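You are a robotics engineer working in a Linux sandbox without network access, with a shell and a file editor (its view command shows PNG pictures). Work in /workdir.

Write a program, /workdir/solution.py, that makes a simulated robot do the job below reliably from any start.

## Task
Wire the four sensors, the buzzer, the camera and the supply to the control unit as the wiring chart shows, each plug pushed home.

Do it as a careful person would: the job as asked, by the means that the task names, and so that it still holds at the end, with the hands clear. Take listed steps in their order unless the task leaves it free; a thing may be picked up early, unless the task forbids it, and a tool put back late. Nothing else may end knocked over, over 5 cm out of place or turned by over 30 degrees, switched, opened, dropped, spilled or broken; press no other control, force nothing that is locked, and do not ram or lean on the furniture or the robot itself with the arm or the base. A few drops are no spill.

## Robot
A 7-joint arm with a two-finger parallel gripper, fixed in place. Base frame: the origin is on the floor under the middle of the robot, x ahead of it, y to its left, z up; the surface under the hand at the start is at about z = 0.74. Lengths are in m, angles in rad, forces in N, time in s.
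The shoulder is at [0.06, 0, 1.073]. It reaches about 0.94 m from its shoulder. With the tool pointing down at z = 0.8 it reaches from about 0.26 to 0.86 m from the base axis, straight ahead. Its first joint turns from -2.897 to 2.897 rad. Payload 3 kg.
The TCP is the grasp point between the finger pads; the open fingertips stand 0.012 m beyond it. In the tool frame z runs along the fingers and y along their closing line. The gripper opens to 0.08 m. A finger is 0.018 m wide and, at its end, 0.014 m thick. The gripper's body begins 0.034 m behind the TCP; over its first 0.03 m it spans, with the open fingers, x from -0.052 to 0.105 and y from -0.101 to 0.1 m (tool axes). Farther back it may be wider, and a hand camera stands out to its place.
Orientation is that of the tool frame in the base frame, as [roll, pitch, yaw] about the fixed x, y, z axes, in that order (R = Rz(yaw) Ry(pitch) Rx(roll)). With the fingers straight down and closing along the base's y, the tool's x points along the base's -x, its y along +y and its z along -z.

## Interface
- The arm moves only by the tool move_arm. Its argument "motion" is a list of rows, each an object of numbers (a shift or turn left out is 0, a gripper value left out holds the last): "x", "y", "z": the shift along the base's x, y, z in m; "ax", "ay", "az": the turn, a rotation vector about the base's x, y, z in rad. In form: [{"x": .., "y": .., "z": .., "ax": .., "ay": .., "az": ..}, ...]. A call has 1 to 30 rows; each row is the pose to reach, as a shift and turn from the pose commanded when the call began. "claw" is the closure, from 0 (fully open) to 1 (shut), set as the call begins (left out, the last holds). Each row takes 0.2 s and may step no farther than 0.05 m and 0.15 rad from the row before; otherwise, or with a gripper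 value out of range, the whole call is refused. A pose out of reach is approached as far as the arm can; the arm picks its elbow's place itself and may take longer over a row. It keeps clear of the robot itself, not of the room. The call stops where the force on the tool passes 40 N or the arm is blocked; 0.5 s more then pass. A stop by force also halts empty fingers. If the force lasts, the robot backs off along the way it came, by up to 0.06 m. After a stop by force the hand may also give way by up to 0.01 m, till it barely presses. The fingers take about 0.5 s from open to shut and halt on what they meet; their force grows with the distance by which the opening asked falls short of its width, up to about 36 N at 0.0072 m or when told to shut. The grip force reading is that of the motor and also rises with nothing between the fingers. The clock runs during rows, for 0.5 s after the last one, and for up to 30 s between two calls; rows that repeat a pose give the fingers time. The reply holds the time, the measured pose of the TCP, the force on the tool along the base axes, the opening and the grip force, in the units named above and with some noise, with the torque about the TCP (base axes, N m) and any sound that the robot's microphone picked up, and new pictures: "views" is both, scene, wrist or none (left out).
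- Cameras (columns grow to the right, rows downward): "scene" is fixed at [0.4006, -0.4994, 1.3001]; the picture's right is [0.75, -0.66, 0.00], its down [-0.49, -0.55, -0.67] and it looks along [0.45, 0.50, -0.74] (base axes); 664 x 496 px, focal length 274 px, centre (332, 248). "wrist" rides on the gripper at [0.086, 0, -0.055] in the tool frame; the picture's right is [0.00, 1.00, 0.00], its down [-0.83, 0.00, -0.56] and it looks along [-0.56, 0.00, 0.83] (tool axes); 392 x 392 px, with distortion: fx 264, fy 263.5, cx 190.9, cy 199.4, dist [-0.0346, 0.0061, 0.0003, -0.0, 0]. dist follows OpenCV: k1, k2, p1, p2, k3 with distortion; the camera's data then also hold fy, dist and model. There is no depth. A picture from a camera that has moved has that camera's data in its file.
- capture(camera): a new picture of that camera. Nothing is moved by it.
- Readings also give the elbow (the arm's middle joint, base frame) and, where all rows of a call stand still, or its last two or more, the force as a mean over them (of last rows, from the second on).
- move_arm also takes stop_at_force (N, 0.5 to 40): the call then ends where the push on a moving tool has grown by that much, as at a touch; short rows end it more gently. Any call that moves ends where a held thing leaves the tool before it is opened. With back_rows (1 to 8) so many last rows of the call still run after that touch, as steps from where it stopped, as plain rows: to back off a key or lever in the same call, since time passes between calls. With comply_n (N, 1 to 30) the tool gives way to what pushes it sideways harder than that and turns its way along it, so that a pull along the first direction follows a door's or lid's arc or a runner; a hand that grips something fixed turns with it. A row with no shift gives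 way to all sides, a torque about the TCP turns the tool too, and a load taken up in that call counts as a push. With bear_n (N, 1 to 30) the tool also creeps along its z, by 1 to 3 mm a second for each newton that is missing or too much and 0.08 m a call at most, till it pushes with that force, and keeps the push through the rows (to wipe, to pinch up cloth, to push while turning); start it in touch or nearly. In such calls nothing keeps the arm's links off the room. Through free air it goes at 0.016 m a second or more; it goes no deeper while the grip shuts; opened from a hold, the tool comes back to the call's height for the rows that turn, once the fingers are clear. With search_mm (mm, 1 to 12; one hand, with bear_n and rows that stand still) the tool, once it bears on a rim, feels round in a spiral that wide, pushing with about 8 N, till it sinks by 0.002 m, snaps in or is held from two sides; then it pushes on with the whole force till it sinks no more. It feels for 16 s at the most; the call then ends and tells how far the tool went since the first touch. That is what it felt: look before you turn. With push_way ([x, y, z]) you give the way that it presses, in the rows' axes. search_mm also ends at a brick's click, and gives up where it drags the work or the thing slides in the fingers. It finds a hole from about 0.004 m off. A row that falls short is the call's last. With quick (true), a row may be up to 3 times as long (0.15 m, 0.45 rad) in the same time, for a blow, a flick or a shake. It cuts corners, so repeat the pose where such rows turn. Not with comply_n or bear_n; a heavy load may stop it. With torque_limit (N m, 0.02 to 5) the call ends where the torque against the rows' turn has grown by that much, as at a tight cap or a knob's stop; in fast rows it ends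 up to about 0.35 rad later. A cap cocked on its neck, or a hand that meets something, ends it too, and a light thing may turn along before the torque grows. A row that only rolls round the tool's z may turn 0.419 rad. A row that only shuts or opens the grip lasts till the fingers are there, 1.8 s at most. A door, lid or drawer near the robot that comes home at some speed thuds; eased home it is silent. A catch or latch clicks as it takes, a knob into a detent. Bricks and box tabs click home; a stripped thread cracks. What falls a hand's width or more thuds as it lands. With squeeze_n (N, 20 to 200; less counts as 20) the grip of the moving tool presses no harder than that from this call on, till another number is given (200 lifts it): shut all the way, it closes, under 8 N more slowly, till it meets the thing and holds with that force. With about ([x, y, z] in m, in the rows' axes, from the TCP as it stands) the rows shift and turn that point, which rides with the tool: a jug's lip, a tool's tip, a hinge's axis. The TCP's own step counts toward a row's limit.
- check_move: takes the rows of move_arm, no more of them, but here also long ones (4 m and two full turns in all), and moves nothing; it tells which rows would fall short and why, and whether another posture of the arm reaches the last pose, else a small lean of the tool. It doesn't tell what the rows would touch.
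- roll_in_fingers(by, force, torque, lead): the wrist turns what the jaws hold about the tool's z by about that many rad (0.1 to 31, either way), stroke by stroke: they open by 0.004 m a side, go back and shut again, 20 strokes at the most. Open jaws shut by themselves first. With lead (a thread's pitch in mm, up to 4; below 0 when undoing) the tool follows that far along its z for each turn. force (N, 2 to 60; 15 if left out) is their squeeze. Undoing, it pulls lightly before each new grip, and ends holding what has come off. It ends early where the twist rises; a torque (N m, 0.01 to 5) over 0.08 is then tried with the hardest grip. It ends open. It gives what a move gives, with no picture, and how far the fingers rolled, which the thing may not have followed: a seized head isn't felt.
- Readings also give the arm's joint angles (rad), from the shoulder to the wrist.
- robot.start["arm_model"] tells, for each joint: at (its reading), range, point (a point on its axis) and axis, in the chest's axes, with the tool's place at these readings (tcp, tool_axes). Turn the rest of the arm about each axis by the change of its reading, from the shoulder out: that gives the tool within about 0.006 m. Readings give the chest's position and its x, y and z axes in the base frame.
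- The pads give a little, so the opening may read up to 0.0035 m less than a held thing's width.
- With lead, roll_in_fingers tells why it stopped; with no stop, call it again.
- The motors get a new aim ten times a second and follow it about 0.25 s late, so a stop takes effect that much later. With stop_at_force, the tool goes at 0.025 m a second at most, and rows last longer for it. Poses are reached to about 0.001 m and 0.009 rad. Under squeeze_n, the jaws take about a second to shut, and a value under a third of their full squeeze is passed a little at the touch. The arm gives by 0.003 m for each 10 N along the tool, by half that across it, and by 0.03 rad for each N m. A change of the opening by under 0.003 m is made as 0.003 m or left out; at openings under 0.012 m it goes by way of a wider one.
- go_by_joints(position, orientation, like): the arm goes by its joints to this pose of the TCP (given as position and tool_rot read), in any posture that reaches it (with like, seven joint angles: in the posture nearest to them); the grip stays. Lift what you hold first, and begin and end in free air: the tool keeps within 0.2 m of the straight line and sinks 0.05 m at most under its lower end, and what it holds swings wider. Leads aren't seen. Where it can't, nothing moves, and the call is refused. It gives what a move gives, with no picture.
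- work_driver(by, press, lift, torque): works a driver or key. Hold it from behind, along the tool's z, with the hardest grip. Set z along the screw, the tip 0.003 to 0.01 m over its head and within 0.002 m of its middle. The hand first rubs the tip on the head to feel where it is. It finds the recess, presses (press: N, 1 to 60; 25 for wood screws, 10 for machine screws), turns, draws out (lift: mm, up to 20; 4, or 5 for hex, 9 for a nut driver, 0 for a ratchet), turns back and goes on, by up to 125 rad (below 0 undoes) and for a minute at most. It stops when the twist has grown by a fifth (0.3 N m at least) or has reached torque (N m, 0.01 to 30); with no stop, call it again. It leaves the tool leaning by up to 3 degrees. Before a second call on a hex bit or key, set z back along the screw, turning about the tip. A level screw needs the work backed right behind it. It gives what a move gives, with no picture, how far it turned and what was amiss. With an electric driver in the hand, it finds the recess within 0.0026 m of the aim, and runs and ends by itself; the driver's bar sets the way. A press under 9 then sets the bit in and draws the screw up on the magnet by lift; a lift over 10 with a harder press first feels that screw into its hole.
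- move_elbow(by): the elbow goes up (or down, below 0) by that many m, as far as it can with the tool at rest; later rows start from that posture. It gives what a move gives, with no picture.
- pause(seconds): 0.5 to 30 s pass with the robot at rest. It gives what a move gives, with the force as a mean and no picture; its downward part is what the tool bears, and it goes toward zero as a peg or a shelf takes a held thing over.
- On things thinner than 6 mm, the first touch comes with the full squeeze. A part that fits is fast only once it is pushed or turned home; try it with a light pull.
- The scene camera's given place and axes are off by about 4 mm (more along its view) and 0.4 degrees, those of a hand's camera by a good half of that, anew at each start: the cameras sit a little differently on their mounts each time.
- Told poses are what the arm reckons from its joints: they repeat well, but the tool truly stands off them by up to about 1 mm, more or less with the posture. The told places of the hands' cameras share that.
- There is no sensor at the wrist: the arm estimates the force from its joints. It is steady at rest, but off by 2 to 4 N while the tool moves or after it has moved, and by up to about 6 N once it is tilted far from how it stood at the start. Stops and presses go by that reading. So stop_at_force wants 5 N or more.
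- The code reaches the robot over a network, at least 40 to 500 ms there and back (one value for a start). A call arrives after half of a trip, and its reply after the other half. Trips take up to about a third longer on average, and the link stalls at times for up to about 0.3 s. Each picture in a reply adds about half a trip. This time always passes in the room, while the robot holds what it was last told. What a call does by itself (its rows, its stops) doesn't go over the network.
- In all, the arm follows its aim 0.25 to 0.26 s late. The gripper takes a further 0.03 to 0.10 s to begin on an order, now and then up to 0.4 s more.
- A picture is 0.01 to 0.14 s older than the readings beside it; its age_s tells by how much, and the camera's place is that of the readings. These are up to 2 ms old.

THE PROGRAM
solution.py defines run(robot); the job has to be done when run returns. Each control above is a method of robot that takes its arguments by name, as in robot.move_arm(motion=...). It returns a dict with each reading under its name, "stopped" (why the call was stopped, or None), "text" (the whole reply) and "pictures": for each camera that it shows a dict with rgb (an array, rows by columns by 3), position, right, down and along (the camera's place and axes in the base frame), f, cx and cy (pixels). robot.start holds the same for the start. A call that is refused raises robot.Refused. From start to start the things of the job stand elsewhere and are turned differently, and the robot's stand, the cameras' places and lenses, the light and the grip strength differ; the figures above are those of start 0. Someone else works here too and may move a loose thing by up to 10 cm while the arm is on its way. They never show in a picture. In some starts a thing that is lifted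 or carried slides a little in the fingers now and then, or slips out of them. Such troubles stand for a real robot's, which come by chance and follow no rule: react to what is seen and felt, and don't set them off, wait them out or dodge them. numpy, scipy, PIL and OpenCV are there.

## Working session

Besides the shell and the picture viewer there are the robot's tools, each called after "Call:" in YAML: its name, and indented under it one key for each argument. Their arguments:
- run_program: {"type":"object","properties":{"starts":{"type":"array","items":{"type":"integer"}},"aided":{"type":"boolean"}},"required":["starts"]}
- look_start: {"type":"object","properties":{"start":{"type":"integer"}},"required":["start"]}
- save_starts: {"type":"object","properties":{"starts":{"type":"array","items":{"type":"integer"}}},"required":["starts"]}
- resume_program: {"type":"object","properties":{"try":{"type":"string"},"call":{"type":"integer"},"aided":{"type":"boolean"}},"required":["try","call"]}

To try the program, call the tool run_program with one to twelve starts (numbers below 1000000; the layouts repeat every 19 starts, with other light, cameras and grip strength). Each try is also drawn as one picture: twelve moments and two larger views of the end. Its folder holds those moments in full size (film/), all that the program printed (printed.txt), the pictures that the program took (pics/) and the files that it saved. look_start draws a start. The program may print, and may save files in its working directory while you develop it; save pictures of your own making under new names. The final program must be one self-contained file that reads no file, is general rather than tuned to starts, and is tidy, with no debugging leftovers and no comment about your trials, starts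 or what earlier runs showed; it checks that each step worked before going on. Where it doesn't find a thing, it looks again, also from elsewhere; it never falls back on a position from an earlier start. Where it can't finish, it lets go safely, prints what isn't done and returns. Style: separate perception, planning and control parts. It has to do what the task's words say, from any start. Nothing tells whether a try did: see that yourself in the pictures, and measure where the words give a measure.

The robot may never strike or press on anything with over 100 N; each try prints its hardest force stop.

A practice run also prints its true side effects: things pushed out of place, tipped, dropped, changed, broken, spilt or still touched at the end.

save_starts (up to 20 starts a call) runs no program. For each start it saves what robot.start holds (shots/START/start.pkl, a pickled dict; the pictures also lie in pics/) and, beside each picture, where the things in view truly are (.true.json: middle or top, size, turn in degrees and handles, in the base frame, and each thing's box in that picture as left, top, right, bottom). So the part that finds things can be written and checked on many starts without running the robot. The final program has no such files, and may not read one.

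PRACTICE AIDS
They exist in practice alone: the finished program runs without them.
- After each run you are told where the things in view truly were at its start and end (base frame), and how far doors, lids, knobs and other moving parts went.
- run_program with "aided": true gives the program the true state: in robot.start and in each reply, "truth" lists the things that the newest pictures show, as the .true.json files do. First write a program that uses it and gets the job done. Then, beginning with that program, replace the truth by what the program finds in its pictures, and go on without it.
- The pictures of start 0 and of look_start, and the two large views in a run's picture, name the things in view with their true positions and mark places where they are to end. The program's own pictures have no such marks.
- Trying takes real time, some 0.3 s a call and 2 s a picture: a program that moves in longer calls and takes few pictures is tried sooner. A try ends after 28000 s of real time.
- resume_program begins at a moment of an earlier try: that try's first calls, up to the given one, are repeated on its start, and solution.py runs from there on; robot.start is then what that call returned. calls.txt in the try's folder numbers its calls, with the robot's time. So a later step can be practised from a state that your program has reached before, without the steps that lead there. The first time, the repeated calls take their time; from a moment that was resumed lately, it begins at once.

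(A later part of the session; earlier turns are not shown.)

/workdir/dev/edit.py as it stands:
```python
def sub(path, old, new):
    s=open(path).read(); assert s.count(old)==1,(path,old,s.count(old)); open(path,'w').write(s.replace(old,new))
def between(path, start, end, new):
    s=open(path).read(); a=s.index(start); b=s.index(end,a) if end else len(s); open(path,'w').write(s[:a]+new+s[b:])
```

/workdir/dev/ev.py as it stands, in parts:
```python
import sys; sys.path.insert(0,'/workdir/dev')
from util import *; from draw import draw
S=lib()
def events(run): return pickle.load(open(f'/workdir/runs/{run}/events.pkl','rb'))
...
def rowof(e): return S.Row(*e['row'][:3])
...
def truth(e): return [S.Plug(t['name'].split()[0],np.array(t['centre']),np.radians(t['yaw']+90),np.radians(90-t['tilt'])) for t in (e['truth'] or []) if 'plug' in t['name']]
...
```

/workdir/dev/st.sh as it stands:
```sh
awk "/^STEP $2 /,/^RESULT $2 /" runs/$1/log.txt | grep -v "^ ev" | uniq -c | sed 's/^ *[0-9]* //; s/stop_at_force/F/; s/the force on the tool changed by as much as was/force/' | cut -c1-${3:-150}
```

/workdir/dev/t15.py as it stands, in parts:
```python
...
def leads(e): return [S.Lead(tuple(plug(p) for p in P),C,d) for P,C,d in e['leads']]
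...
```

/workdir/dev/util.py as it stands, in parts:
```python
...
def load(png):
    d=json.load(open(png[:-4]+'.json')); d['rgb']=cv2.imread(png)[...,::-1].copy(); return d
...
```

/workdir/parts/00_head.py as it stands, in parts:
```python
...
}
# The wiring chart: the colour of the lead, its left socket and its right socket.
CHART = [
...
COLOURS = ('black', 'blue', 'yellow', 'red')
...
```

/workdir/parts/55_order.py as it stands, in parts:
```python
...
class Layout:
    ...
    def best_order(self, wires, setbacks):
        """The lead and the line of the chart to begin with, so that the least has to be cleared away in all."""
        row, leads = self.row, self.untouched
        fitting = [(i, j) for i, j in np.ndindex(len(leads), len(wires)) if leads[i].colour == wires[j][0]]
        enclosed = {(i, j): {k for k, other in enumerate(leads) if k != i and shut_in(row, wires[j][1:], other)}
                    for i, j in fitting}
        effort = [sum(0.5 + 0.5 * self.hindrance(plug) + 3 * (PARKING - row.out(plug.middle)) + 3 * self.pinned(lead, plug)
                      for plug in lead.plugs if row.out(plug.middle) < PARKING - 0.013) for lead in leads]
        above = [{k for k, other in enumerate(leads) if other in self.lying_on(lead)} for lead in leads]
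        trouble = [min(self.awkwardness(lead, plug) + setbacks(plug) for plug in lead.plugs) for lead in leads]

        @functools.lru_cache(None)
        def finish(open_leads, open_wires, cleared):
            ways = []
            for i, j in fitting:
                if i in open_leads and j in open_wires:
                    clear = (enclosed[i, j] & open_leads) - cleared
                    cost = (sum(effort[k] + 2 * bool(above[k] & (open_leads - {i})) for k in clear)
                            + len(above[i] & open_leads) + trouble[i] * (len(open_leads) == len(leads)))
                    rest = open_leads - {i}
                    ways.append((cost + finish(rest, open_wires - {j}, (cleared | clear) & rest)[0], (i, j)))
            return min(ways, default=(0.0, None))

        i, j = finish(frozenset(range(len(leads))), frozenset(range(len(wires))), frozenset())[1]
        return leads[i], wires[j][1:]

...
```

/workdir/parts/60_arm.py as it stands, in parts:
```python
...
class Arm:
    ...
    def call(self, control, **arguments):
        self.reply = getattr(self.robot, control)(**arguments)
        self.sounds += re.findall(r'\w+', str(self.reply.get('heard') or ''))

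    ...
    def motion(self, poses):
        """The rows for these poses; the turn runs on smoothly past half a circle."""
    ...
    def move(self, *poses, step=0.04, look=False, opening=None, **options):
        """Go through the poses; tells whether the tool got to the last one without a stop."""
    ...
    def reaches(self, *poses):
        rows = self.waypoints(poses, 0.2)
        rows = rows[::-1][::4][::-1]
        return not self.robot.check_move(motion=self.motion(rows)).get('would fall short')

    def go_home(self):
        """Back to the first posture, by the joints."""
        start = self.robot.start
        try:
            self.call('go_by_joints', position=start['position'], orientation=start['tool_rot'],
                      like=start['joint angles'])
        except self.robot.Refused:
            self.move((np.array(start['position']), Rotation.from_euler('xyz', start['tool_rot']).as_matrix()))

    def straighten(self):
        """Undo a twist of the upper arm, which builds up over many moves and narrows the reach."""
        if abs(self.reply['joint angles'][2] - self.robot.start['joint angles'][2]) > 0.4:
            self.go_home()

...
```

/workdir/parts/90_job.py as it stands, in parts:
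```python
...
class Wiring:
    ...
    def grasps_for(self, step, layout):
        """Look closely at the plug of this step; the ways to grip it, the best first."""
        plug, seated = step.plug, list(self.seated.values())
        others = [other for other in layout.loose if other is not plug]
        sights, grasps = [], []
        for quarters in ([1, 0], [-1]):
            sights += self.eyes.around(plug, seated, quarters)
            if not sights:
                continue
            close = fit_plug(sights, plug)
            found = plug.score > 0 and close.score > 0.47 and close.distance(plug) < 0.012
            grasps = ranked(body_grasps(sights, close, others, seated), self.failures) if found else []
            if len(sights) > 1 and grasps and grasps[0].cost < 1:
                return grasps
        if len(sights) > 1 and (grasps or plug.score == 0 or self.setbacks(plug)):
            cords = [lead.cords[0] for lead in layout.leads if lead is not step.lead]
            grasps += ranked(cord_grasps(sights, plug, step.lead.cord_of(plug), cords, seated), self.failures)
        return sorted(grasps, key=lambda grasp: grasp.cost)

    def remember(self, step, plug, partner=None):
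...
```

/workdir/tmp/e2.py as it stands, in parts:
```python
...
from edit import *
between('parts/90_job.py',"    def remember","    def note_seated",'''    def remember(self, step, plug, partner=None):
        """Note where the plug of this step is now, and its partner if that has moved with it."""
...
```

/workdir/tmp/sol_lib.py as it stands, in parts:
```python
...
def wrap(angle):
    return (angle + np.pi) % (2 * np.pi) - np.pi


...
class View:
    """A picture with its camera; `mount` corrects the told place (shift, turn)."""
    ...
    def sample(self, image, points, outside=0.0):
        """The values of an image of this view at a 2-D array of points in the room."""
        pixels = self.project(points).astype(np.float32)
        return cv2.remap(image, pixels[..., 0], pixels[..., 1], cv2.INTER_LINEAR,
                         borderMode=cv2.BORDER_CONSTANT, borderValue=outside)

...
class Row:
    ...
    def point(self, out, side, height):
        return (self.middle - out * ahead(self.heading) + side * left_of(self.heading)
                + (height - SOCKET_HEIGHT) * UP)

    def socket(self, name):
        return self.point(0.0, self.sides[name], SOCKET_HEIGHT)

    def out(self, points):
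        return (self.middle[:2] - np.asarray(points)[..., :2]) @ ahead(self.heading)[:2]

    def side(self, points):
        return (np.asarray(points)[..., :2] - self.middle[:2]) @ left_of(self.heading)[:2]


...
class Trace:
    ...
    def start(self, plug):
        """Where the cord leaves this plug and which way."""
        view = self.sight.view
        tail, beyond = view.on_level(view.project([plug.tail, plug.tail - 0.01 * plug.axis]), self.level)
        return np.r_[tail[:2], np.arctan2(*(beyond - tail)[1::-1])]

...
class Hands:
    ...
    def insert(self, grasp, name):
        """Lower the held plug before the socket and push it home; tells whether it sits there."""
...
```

View /workdir/tmp/a.png

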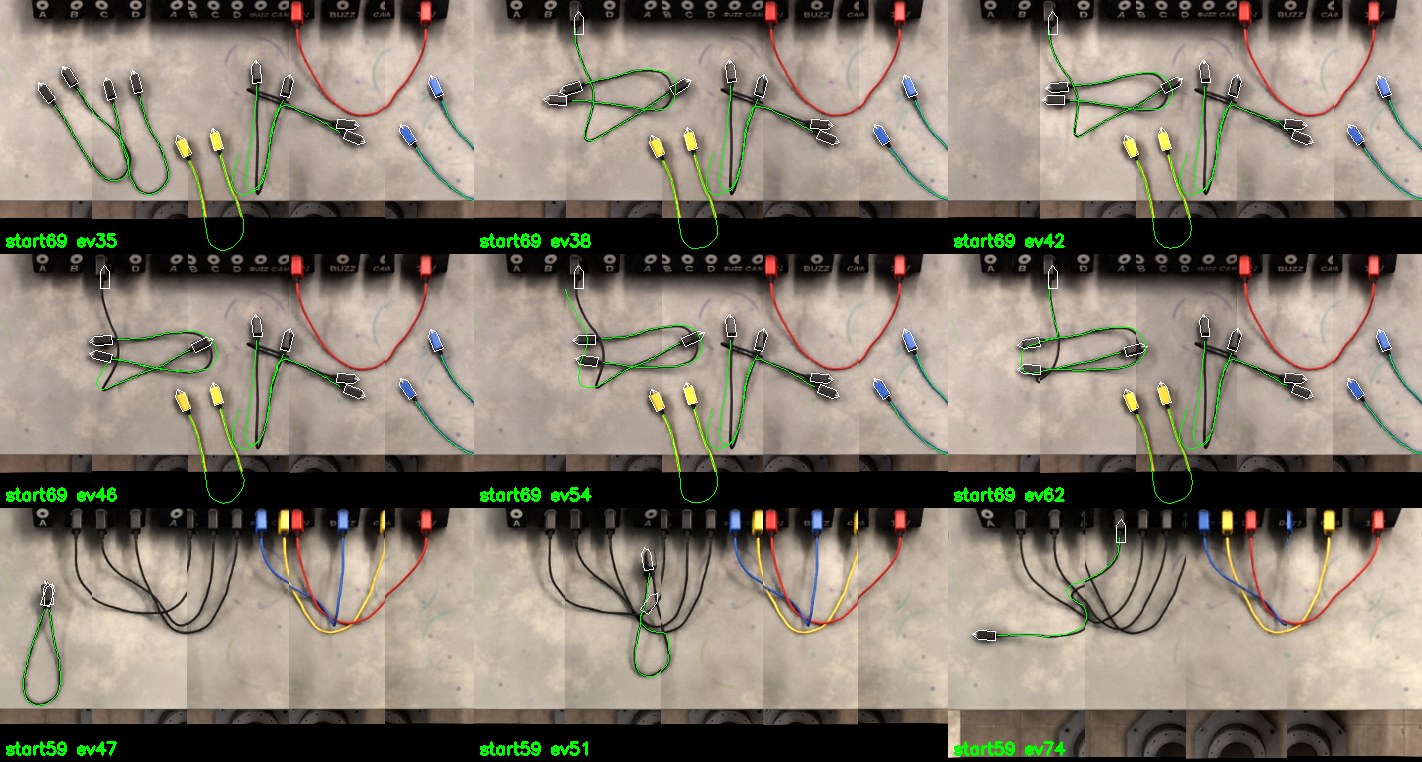

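```bash
cd /workdir; O=1 python3 dev/sv.py 0.62 3 021_start59:0,12,22,27,30,33,36,39,47; python3 - <<'E'
import sys; sys.path.insert(0,'dev')
from ev import *
E=events('021_start59'); row=rowof(E[0])
for k in (1,13,28,31,34,37,40,48,49,50):
    print(k,E[k]['kind'],[ '(%.0f,%.0f,%.0f h%.0f p%.0f)'%(1000*row.out(p.middle),1000*row.side(p.middle),1000*(p.middle[2]-.74),np.degrees(S.wrap(p.heading-row.heading)),np.degrees(p.pitch)) for p in truth(E[k]) if p.colour=='black' and row.side(p.middle)>0.25 and row.out(p.middle)>0.03])
E
```

```text
1 around ['(127,337,8 h-18 p0)', '(153,274,8 h-23 p2)', '(40,292,8 h-4 p0)']
13 around ['(127,337,8 h-18 p0)', '(153,274,8 h-23 p2)', '(40,292,8 h-4 p0)']
28 around ['(127,337,8 h-18 p0)', '(153,274,8 h-23 p2)', '(40,292,8 h-4 p0)']
31 around ['(126,336,8 h-17 p0)', '(128,339,24 h9 p0)']
34 around ['(126,336,8 h-17 p0)', '(128,339,24 h9 p0)']
37 around ['(126,336,8 h-17 p0)', '(128,339,24 h9 p0)']
40 around ['(126,336,8 h-17 p0)', '(128,339,24 h9 p0)']
48 around ['(126,336,8 h-17 p0)', '(128,339,24 h9 p0)']
49 around ['(126,336,8 h-17 p0)', '(128,339,24 h9 p0)']
50 overhead []
```

View /workdir/tmp/a.png

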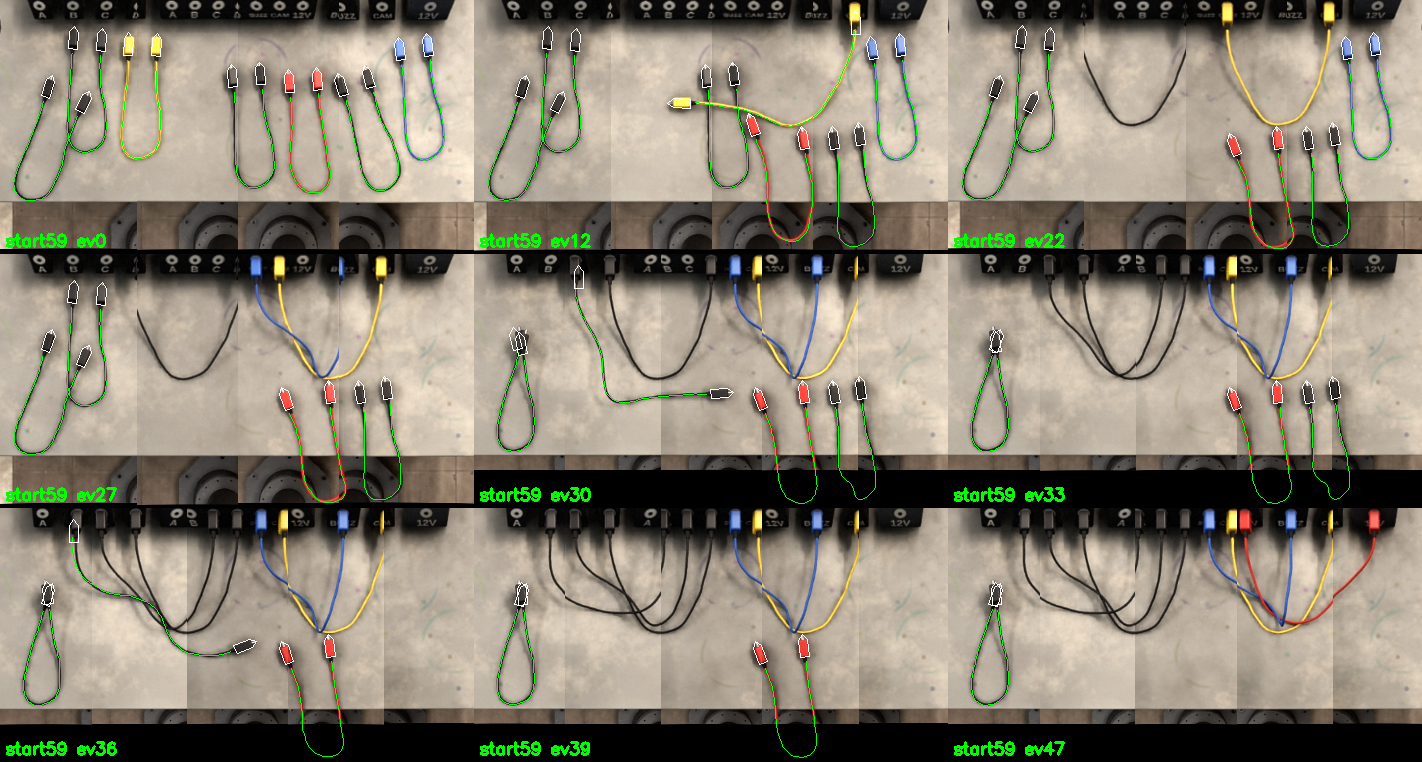

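```bash
cd /workdir; cat runs/01[4-9]*/log.txt runs/02*/log.txt | grep -o "stopped in row.*" | sed 's/row [0-9]*/row/; s/[0-9]\+/N/g' | sort | uniq -c | sort -rn | head -20; grep -c thud runs/01[4-9]*/log.txt runs/02*/log.txt | grep -v ":0"; grep -c "lifted False" runs/01[4-9]*/log.txt runs/02*/log.txt | grep -v ":0"; sh dev/st.sh 021_start88 13; sh dev/st.sh 021_start74 6; sh dev/st.sh 021_start88 6
```

```text
    484 stopped in row: it sank and bears again, or is held from two sides; 
    223 stopped in row: the force on the tool changed by as much as was aske
     18 stopped in row: the force on the tool changed by as much as was ask
      1 stopped in row: the force on the tool passed its limit at N N (the 
      1 stopped in row: the force on the tool passed its limit at N N (the
runs/014_start48/log.txt:1
runs/014_start51/log.txt:1
runs/015_start49/log.txt:1
runs/016_start35/log.txt:1
runs/017_start12/log.txt:2
runs/017_start50/log.txt:2
runs/020_start12/log.txt:1
STEP 13 ev 31 #402 sensorD/unitD black(83,-85,8.0) h49 p0 s0.49 [T?] doubt 0.01
 grasp plug cost 0.00 off -6.0 rise 9.5 open 26 lean 12 roll 0 black(84,-85,8.0) h48 p0 s0.48 [T?]
  #414 t848 10 {'claw': 0.68} (88,-90,80.4) w25.9 F [0.5, -4.2, 0.5]   
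  #415 t850 3 {'F': 8} (89,-89,35.2) w25.9 F [-1.4, -1.1, 1.9]   
  #416 t853 9 {'F': 7} (88,-90,17.9) w25.9 F [-1.7, -2.2, 2.5]   
  #417 t854 3 {'claw': 1.0} (88,-90,18.0) w2.9 F [-0.8, -1.6, 1.1]   
  #418 t856 3 {'claw': 0.68} (88,-90,18.0) w25.7 F [-1.3, -1.8, 1.0]   
  #419 t861 5 {'F': 8} (88,-90,129.7) w25.9 F [-0.7, -3.8, -1.1]   
RESULT 13 FAIL 4
STEP 6 ev 10 #156 unitCAM yellow(129,61,14.5) h83 p-12 s0.75 doubt 0.00
 grasp plug cost 1.28 off -8.0 rise 10.8 open 26 lean 24 roll 0 yellow(128,63,13.5) h83 p-12 s0.88
  #165 t361 8 {'claw': 0.68} (128,56,80.6) w26.3 F [-0.1, 2.7, 1.3]   
  #166 t364 3 {'F': 8} (129,57,41.9) w26.3 F [-0.7, 2.3, -0.6]   
  #167 t366 9 {'F': 7} (128,56,24.6) w26.3 F [0.0, -0.2, 2.4]   
  #168 t368 3 {'claw': 1.0} (128,56,24.7) w15.1 F [0.1, -0.3, 2.6]   
  #169 t370 2 {'F': 8} (129,56,44.0) w15.1 F [-0.7, 1.7, 0.4]   
  #170 t374 4 {'F': 8} (90,23,105.1) w15.1 F [-1.6, 0.9, -0.1]   
  #171 t379 14 {'F': 8} (41,-75,85.7) w15.1 F [-0.3, 0.3, 0.7]   
  #172 t382 3 {'F': 8} (43,-77,43.0) w15.1 F [-0.8, 0.0, -0.3]   
  #173 t383 2 {} (42,-75,43.3) w15.1 F [-1.5, -0.1, -0.6]   
  #174 t393 2 {'search_mm': 5, 'bear_n': 30} (28,-74,38.5) w15.1 F [-2.0, 1.3, 1.7]  [0.0031, 0.0049, -0.0047] stopped in row 2: it sank and bears aga
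  #175 t395 10 {'bear_n': 30} (26,-74,42.0) w15.1 F [-21.0, -23.3, 11.7]   
  #176 t398 10 {'bear_n': 30} (26,-74,39.5) w15.1 F [-22.8, -23.3, 16.0]   
  #177 t401 10 {'bear_n': 30} (25,-76,41.2) w15.1 F [-22.7, -23.1, 13.8]   
  #178 t404 10 {'bear_n': 30} (24,-73,41.1) w15.1 F [-20.2, -21.9, 12.8]   
  #179 t405 5 {} (34,-76,39.8) w15.1 F [-0.9, 1.0, 0.6]   
 lay (128,63,13.5) h83
  #180 t406 2 {'F': 8} (34,-75,40.1) w15.1 F [0.2, 0.2, 1.2]   
  #181 t414 14 {'F': 8} (129,54,40.0) w15.1 F [-1.5, 2.5, 1.2]   
  #182 t416 7 {'F': 6} (129,54,20.4) w15.1 F [-2.0, 0.0, 1.6]   stopped in row 7: force aske
  #183 t418 3 {'claw': 0.68} (129,54,19.6) w26.3 F [-1.0, 2.2, 1.0]   
  #184 t423 5 {'F': 8} (129,55,129.9) w26.3 F [-1.3, 2.6, 1.4]   
RESULT 6 FAIL 1
STEP 6 ev 11 #167 unit12V red(238,-62,8.0) h90 p0 s0.78 doubt 0.00
 grasp cord cost 4.75 off -47.1 rise 4.0 open 17 lean 0 roll 0 red(238,-62,8.0) h90 p0 s0.78
  #176 t350 6 {'claw': 0.79} (234,-108,80.2) w16.9 F [-0.2, -3.6, 2.2]   
  #177 t353 3 {'F': 8} (234,-109,32.9) w16.9 F [-0.3, -3.6, 1.8]   
  #178 t355 9 {'F': 7} (234,-109,15.7) w16.9 F [0.0, -4.3, 3.6]   
  #179 t356 7 {'F': 5} (234,-109,15.5) w16.9 F [-0.4, -3.4, 3.0]   stopped in row 3: force aske
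  #180 t358 2 {} (234,-109,15.8) w16.9 F [0.0, -3.1, 1.4]   
  #181 t359 3 {'claw': 1.0} (234,-109,15.8) w2.5 F [-0.1, -3.1, 0.5]   
 lay (190,-62,8.0) h90
  #182 t361 2 {'F': 8} (234,-128,33.1) w2.5 F [-1.0, -1.5, 0.0]   
  #183 t364 3 {'F': 8} (186,-109,33.2) w2.5 F [0.0, -3.7, -0.3]   
  #184 t366 7 {'F': 6} (185,-109,19.3) w2.5 F [-1.2, -2.2, 1.9]   stopped in row 6: force aske
  #185 t367 3 {'claw': 0.79} (186,-109,19.3) w16.6 F [-1.1, -1.7, 0.5]   
  #186 t372 5 {'F': 8} (186,-109,129.6) w16.6 F [1.0, -3.5, -1.2]   
RESULT 6 ok 1
```

View /workdir/start0/pics/000_scene.png

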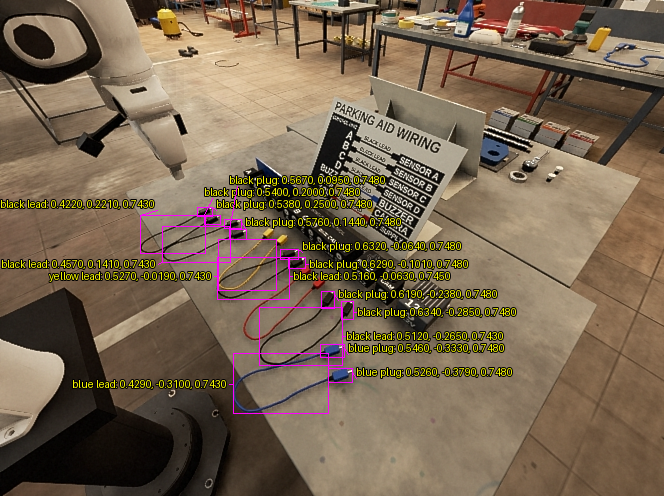

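```bash
cd /workdir; ls tmp | head -60; ls runs/021_start57/pics | head -8; grep -B3 -A1 thud runs/020_start12/log.txt | cut -c1-140
```

```text
a.png
b.png
close.pkl
cross.py
e1.py
e2.py
e3.py
exp1.py
exp2.py
park.pkl
push.pkl
sc0.png
sc1.png
sc2.png
sol_lib.py
t1.py
t2.py
t3.py
t4.py
t5.py
t6.py
t7.py
t8.py
t9.py
w.png
x1.py
000_scene.json
000_scene.png
000_wrist.json
000_wrist.png
002_wrist.json
002_wrist.png
004_wrist.json
004_wrist.png
  #35 t488 3 {'claw': 0.79} (114,-247,34.6) w17.1 F [0.4, -0.7, 3.0]   
  #36 t493 5 {'stop_at_force': 8} (115,-246,129.3) w17.1 F [-0.4, 1.1, -0.4]   
RESULT 1 ok 1
  #42 t500 6 {'claw': 0.0} (186,90,276.6) w79.8 F [0.6, -0.4, 1.1] thud  
 ev 4 overhead #44 4 [0.9, 0.4, 0.5, 1.6, 0.0, 1.4, 0.6]
```

```bash
cd /workdir; cat > tmp/chart.py <<'E'
import sys,glob; sys.path.insert(0,'/workdir/dev')
from ev import *
import cv2
seen={}
for d in sorted(glob.glob('runs/021_*'))+sorted(glob.glob('runs/017_*')):
    n=int(d.split('start')[1]); seen.setdefault(n%19,d)
ims=[]
for l,d in sorted(seen.items()):
    row=rowof(events(d.split('/')[-1])[0])
    import json
    c=json.load(open(d+'/pics/000_scene.json')); c['rgb']=cv2.imread(d+'/pics/000_scene.png')
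    v=S.View(c)
    u,w=np.meshgrid(np.linspace(0.2,-0.2,280),np.linspace(0.30,0.0,210))
    P=row.point(-(0.09+w*0.5)[...,None],u[...,None]+0.0,(w*0.87+0.02)[...,None])
    im=v.sample(v.rgb,P); cv2.putText(im,str(l),(2,14),0,0.5,(0,255,0),1); ims.append(im)
while len(ims)%5: ims.append(0*ims[0])
cv2.imwrite('tmp/a.png',np.vstack([np.hstack(ims[i:i+5]) for i in range(0,len(ims),5)]))
E
python3 tmp/chart.py
```

```text
(no output)
```

View /workdir/tmp/a.png

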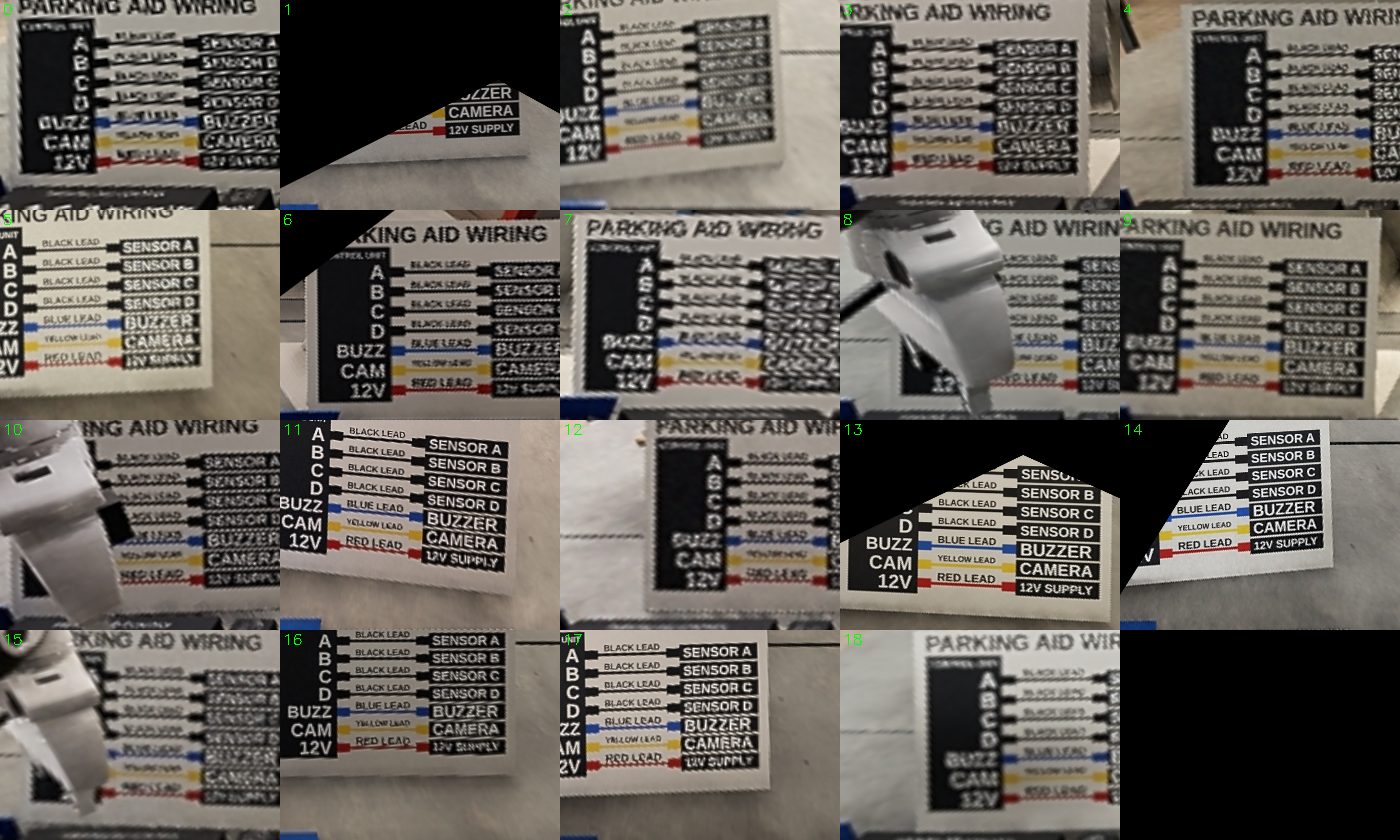

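```bash
cd /workdir; O=0 python3 dev/sv.py 0.6 3 021_start57:0 021_start58:0 021_start59:0 017_start22:0 017_start42:0 021_start62:0 017_start25:0 021_start64:0 021_start65:0 017_start47:0 021_start67:0 017_start49:0 021_start88:0 021_start70:0 017_start14:0 021_start72:0 017_start35:0 021_start74:0 017_start18:0; for r in 021_start57 021_start58 021_start59 017_start22 017_start42 021_start62 017_start25 021_start64 021_start65 017_start47 021_start67 017_start49 021_start88 021_start70 017_start14 021_start72 017_start35 021_start74 017_start18; do echo $r $(grep -m1 "leads:" runs/$r/log.txt | grep -o "stacked.*"); done; cat dev/t12.py
```

```text
021_start57 stacked [(3, 5), (3, 5)] out 0
021_start58 stacked [(2, 5)] out 0
021_start59 stacked [(0, 1), (1, 0)] out 0
017_start22 stacked [(2, 4), (2, 4), (2, 4), (4, 2), (6, 0), (6, 0)] out 0
017_start42 stacked [(2, 4), (2, 6), (4, 2), (4, 2), (4, 2), (4, 6), (6, 4)] out 0
021_start62 stacked [(5, 3)] out 0
017_start25 stacked [(0, 6), (0, 6), (2, 5), (5, 2)] out 0
021_start64 stacked [] out 0
021_start65 stacked [(5, 2), (5, 2)] out 0
017_start47 stacked [(0, 4), (0, 4), (1, 2), (1, 2), (2, 1), (2, 1), (3, 5), (5, 3)] out 0
021_start67 stacked [] out 0
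017_start49 stacked [(0, 3), (0, 5), (2, 6), (2, 6), (3, 0), (3, 5), (3, 5), (5, 0)] out 0
021_start88 stacked [(0, 6), (1, 2), (1, 2), (2, 1), (2, 1), (3, 6), (6, 0), (6, 3)] out 0
021_start70 stacked [(3, 5)] out 0
017_start14 stacked [(2, 3), (2, 3), (3, 2), (3, 2), (3, 5)] out 0
021_start72 stacked [] out 0
017_start35 stacked [(0, 3), (0, 3), (1, 4), (3, 0), (3, 0), (4, 1)] out 0
021_start74 stacked [(0, 5), (2, 5), (5, 0), (5, 2)] out 0
017_start18 stacked [(1, 4), (3, 5), (4, 1), (5, 3)] out 0
"""replay the planner on logged surveys: t12.py run:ev,ev.. (draws the step)"""
import sys,time; sys.path.insert(0,'/workdir/dev')
from ev import *; from sv import top
ims=[]
for a in sys.argv[1:]:
    run,ks=a.split(':'); E=events(run)
    for k in map(int,ks.split(',')):
        k=min(j for j in range(k,len(E)) if 'leads' in E[j]); e=E[k]; row=rowof(e); L=[S.Lead(tuple(plug(p) for p in P),C,d) for P,C,d in e['leads']]
        seated={n:plug(d) for n,d in zip(e['names'],e['seated'])}
        for l in L:
            for n,p in seated.items():
                if p.distance(l.plugs[0])<0.002: seated[n]=l.plugs[0]
        G=sights(e); t0=time.process_time()
        lay=S.Layout(row,L,seated,S.find_covers(G,L)); s=lay.next_step(lambda p:0,True)
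        im,px=top(e,0.0011/0.62); pt=lambda p:tuple(map(int,px(p)))
        for u,l,p in lay.covers: cv2.circle(im,pt(p),4 if (u.colour,l.colour)!=('black','black') else 2,dict(black=(255,255,255),red=(0,0,255),blue=(255,0,0),yellow=(0,255,255))[u.colour],1)
        c=0
        if len(s.sockets)==2:
            c,so,cur=lay.layings(s.lead,s.sockets)[0]; to=lay.lifting_points(s)[0]; cv2.polylines(im,[px(cur)],False,(0,255,0),1)
        elif s.sockets: to=row.socket(s.sockets[0])
        else: P,C=lay.free_places(s,s.plug.heading); to,c=P[0],C[0]
        cv2.arrowedLine(im,pt(s.plug.middle),pt(to),(255,0,255),2)
        cv2.putText(im,f'{run[4:]} ev{k} c{c:.1f} cpu{time.process_time()-t0:.1f} {s.sockets}',(5,im.shape[0]-8),0,0.5,(0,255,0),2); ims.append(im)
sheet(ims,4)
```

View /workdir/tmp/a.png

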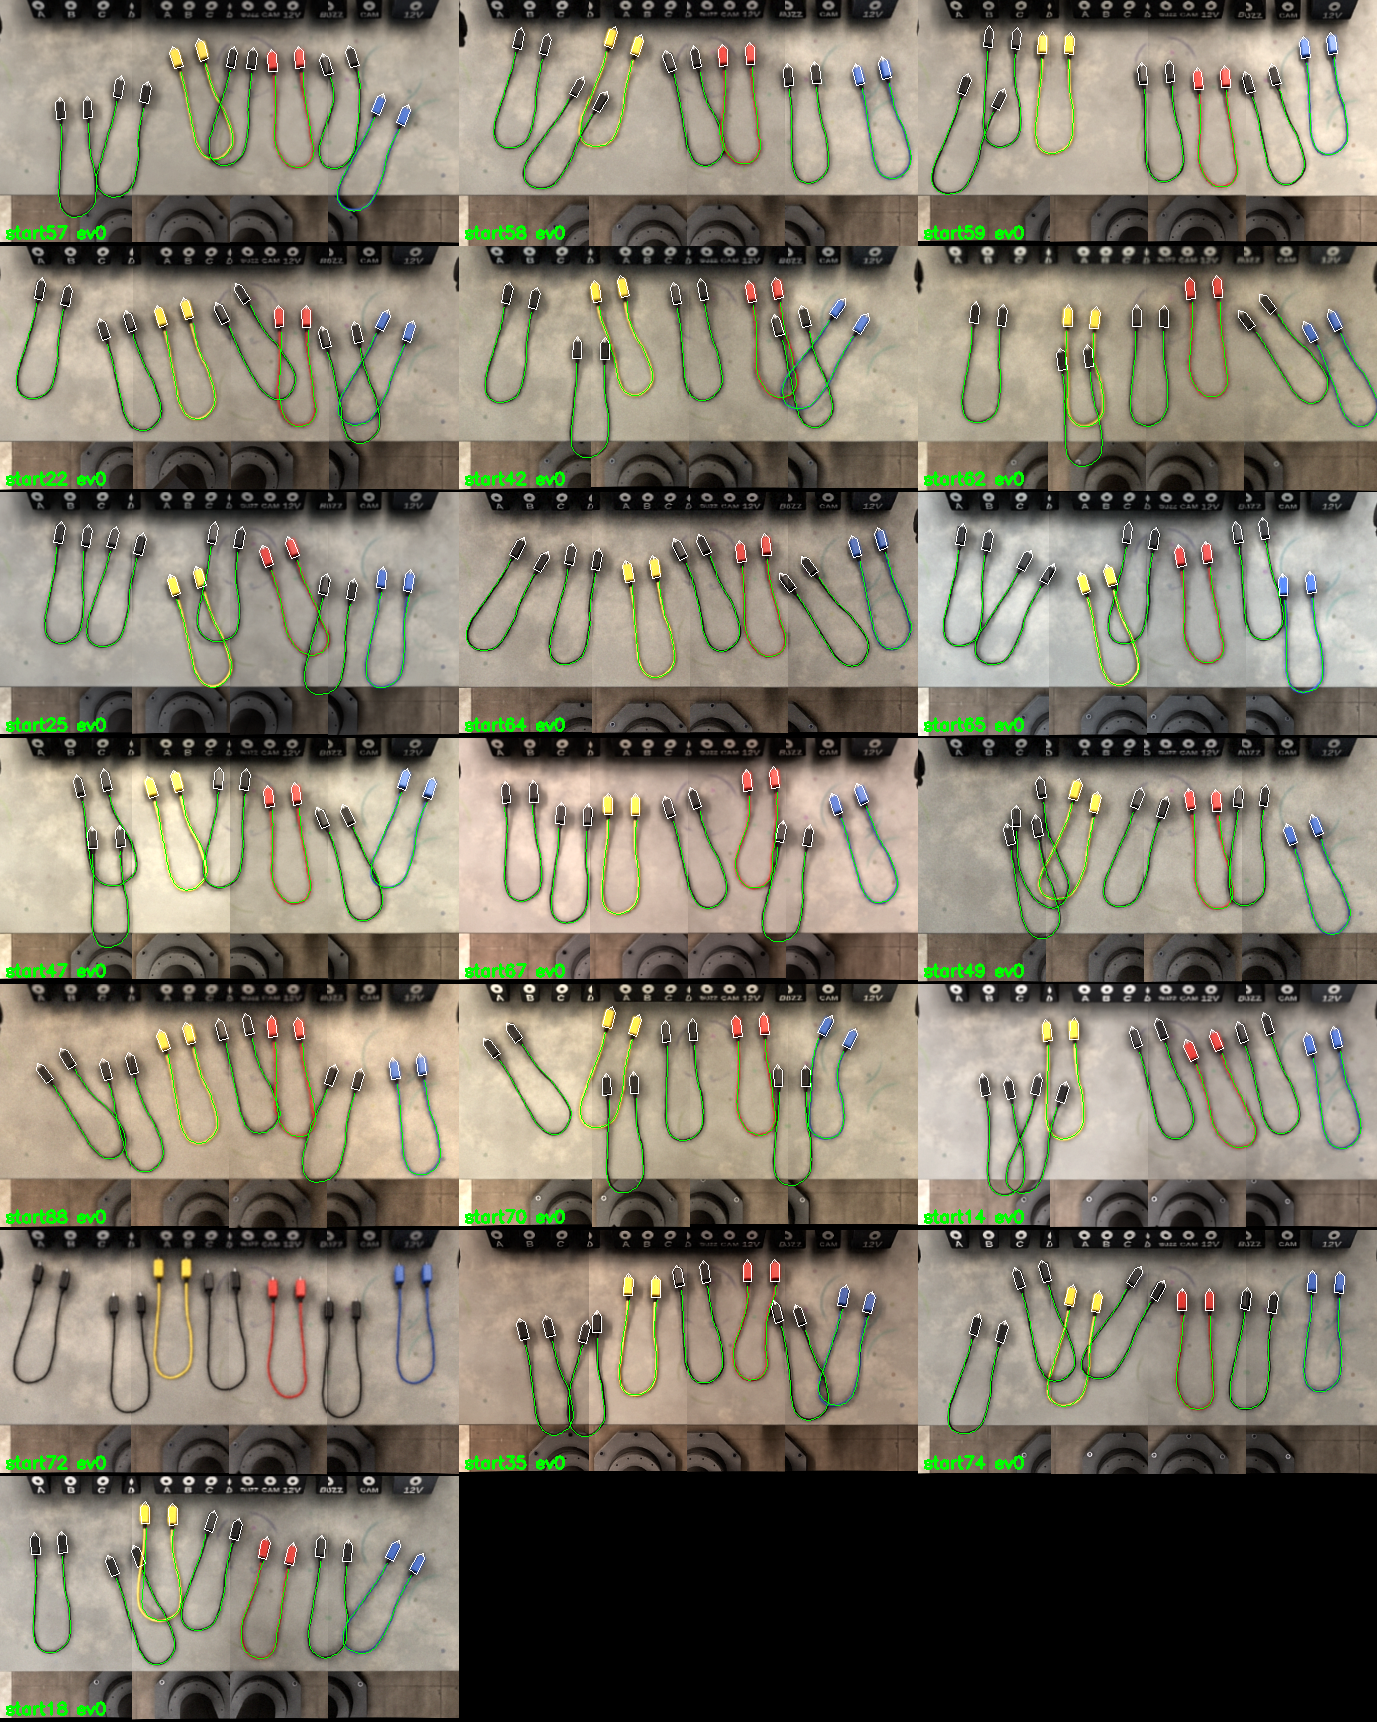

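```bash
cd /workdir; cp -r parts old/parts_v6; python3 - <<'E'
import sys; sys.path.insert(0,'dev')
from edit import *
O='parts/55_order.py'
sub(O,'''        """The lead and the line of the chart to begin with, so that the least has to be cleared away in all."""
''','''        """The lead and the line of the chart to go on with.

        The devices are wired in their listed order; among the sensors, so that the least has to be cleared away.
        """
''')
sub(O,'''            ways = []
            for i, j in fitting:
                if i in open_leads and j in open_wires:
''','''            ways = []
            due = min((leads[i].colour for i in open_leads), key=COLOURS.index, default=None)
            for i, j in fitting:
                if i in open_leads and j in open_wires and leads[i].colour == due:
''')
sub('parts/00_head.py',"# The wiring chart: the colour of the lead, its left socket and its right socket.","# The wiring chart in the order of the work: the colour of the lead, its left socket and its right socket.")
A='parts/60_arm.py'
sub(A,'''        self.reply = getattr(self.robot, control)(**arguments)
''','''        """Use one of the robot's controls; a refusal counts as a stop."""
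        try:
            self.reply = getattr(self.robot, control)(**arguments)
        except self.robot.Refused:
            self.reply = dict(self.reply, stopped='refused', heard=None, pictures={})
''')
between(A,"        try:\n            self.call('go_by_joints'",'    def straighten','''        self.call('go_by_joints', position=start['position'], orientation=start['tool_rot'], like=start['joint angles'])
        if self.reply['stopped'] == 'refused':
            self.move((np.array(start['position']), Rotation.from_euler('xyz', start['tool_rot']).as_matrix()))

''')
sub(A,'''        return not self.robot.check_move(motion=self.motion(rows)).get('would fall short')
''','''        try:
            return not self.robot.check_move(motion=self.motion(rows)).get('would fall short')
        except self.robot.Refused:
            return False
''')
sub('parts/90_job.py','''        return sorted(grasps, key=lambda grasp: grasp.cost)
''','''        # The more often the plug has only been laid aside, the sooner a tight grip for plugging in is risked.
        return sorted(grasps, key=lambda grasp: grasp.cost + 0.7 * self.detours * (grasp.kind != 'plug'))
''')
E
sh dev/build.sh; sed -i 's/^sheet(ims,4)/sheet(ims,3)/' dev/t12.py; python3 dev/t12.py 021_start57:0 021_start58:0 021_start62:0 017_start25:0 021_start65:0 017_start47:0 017_start49:0 021_start88:0 021_start70:0 017_start14:0 021_start74:0 017_start18:0
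```

```text
1721 solution.py
```

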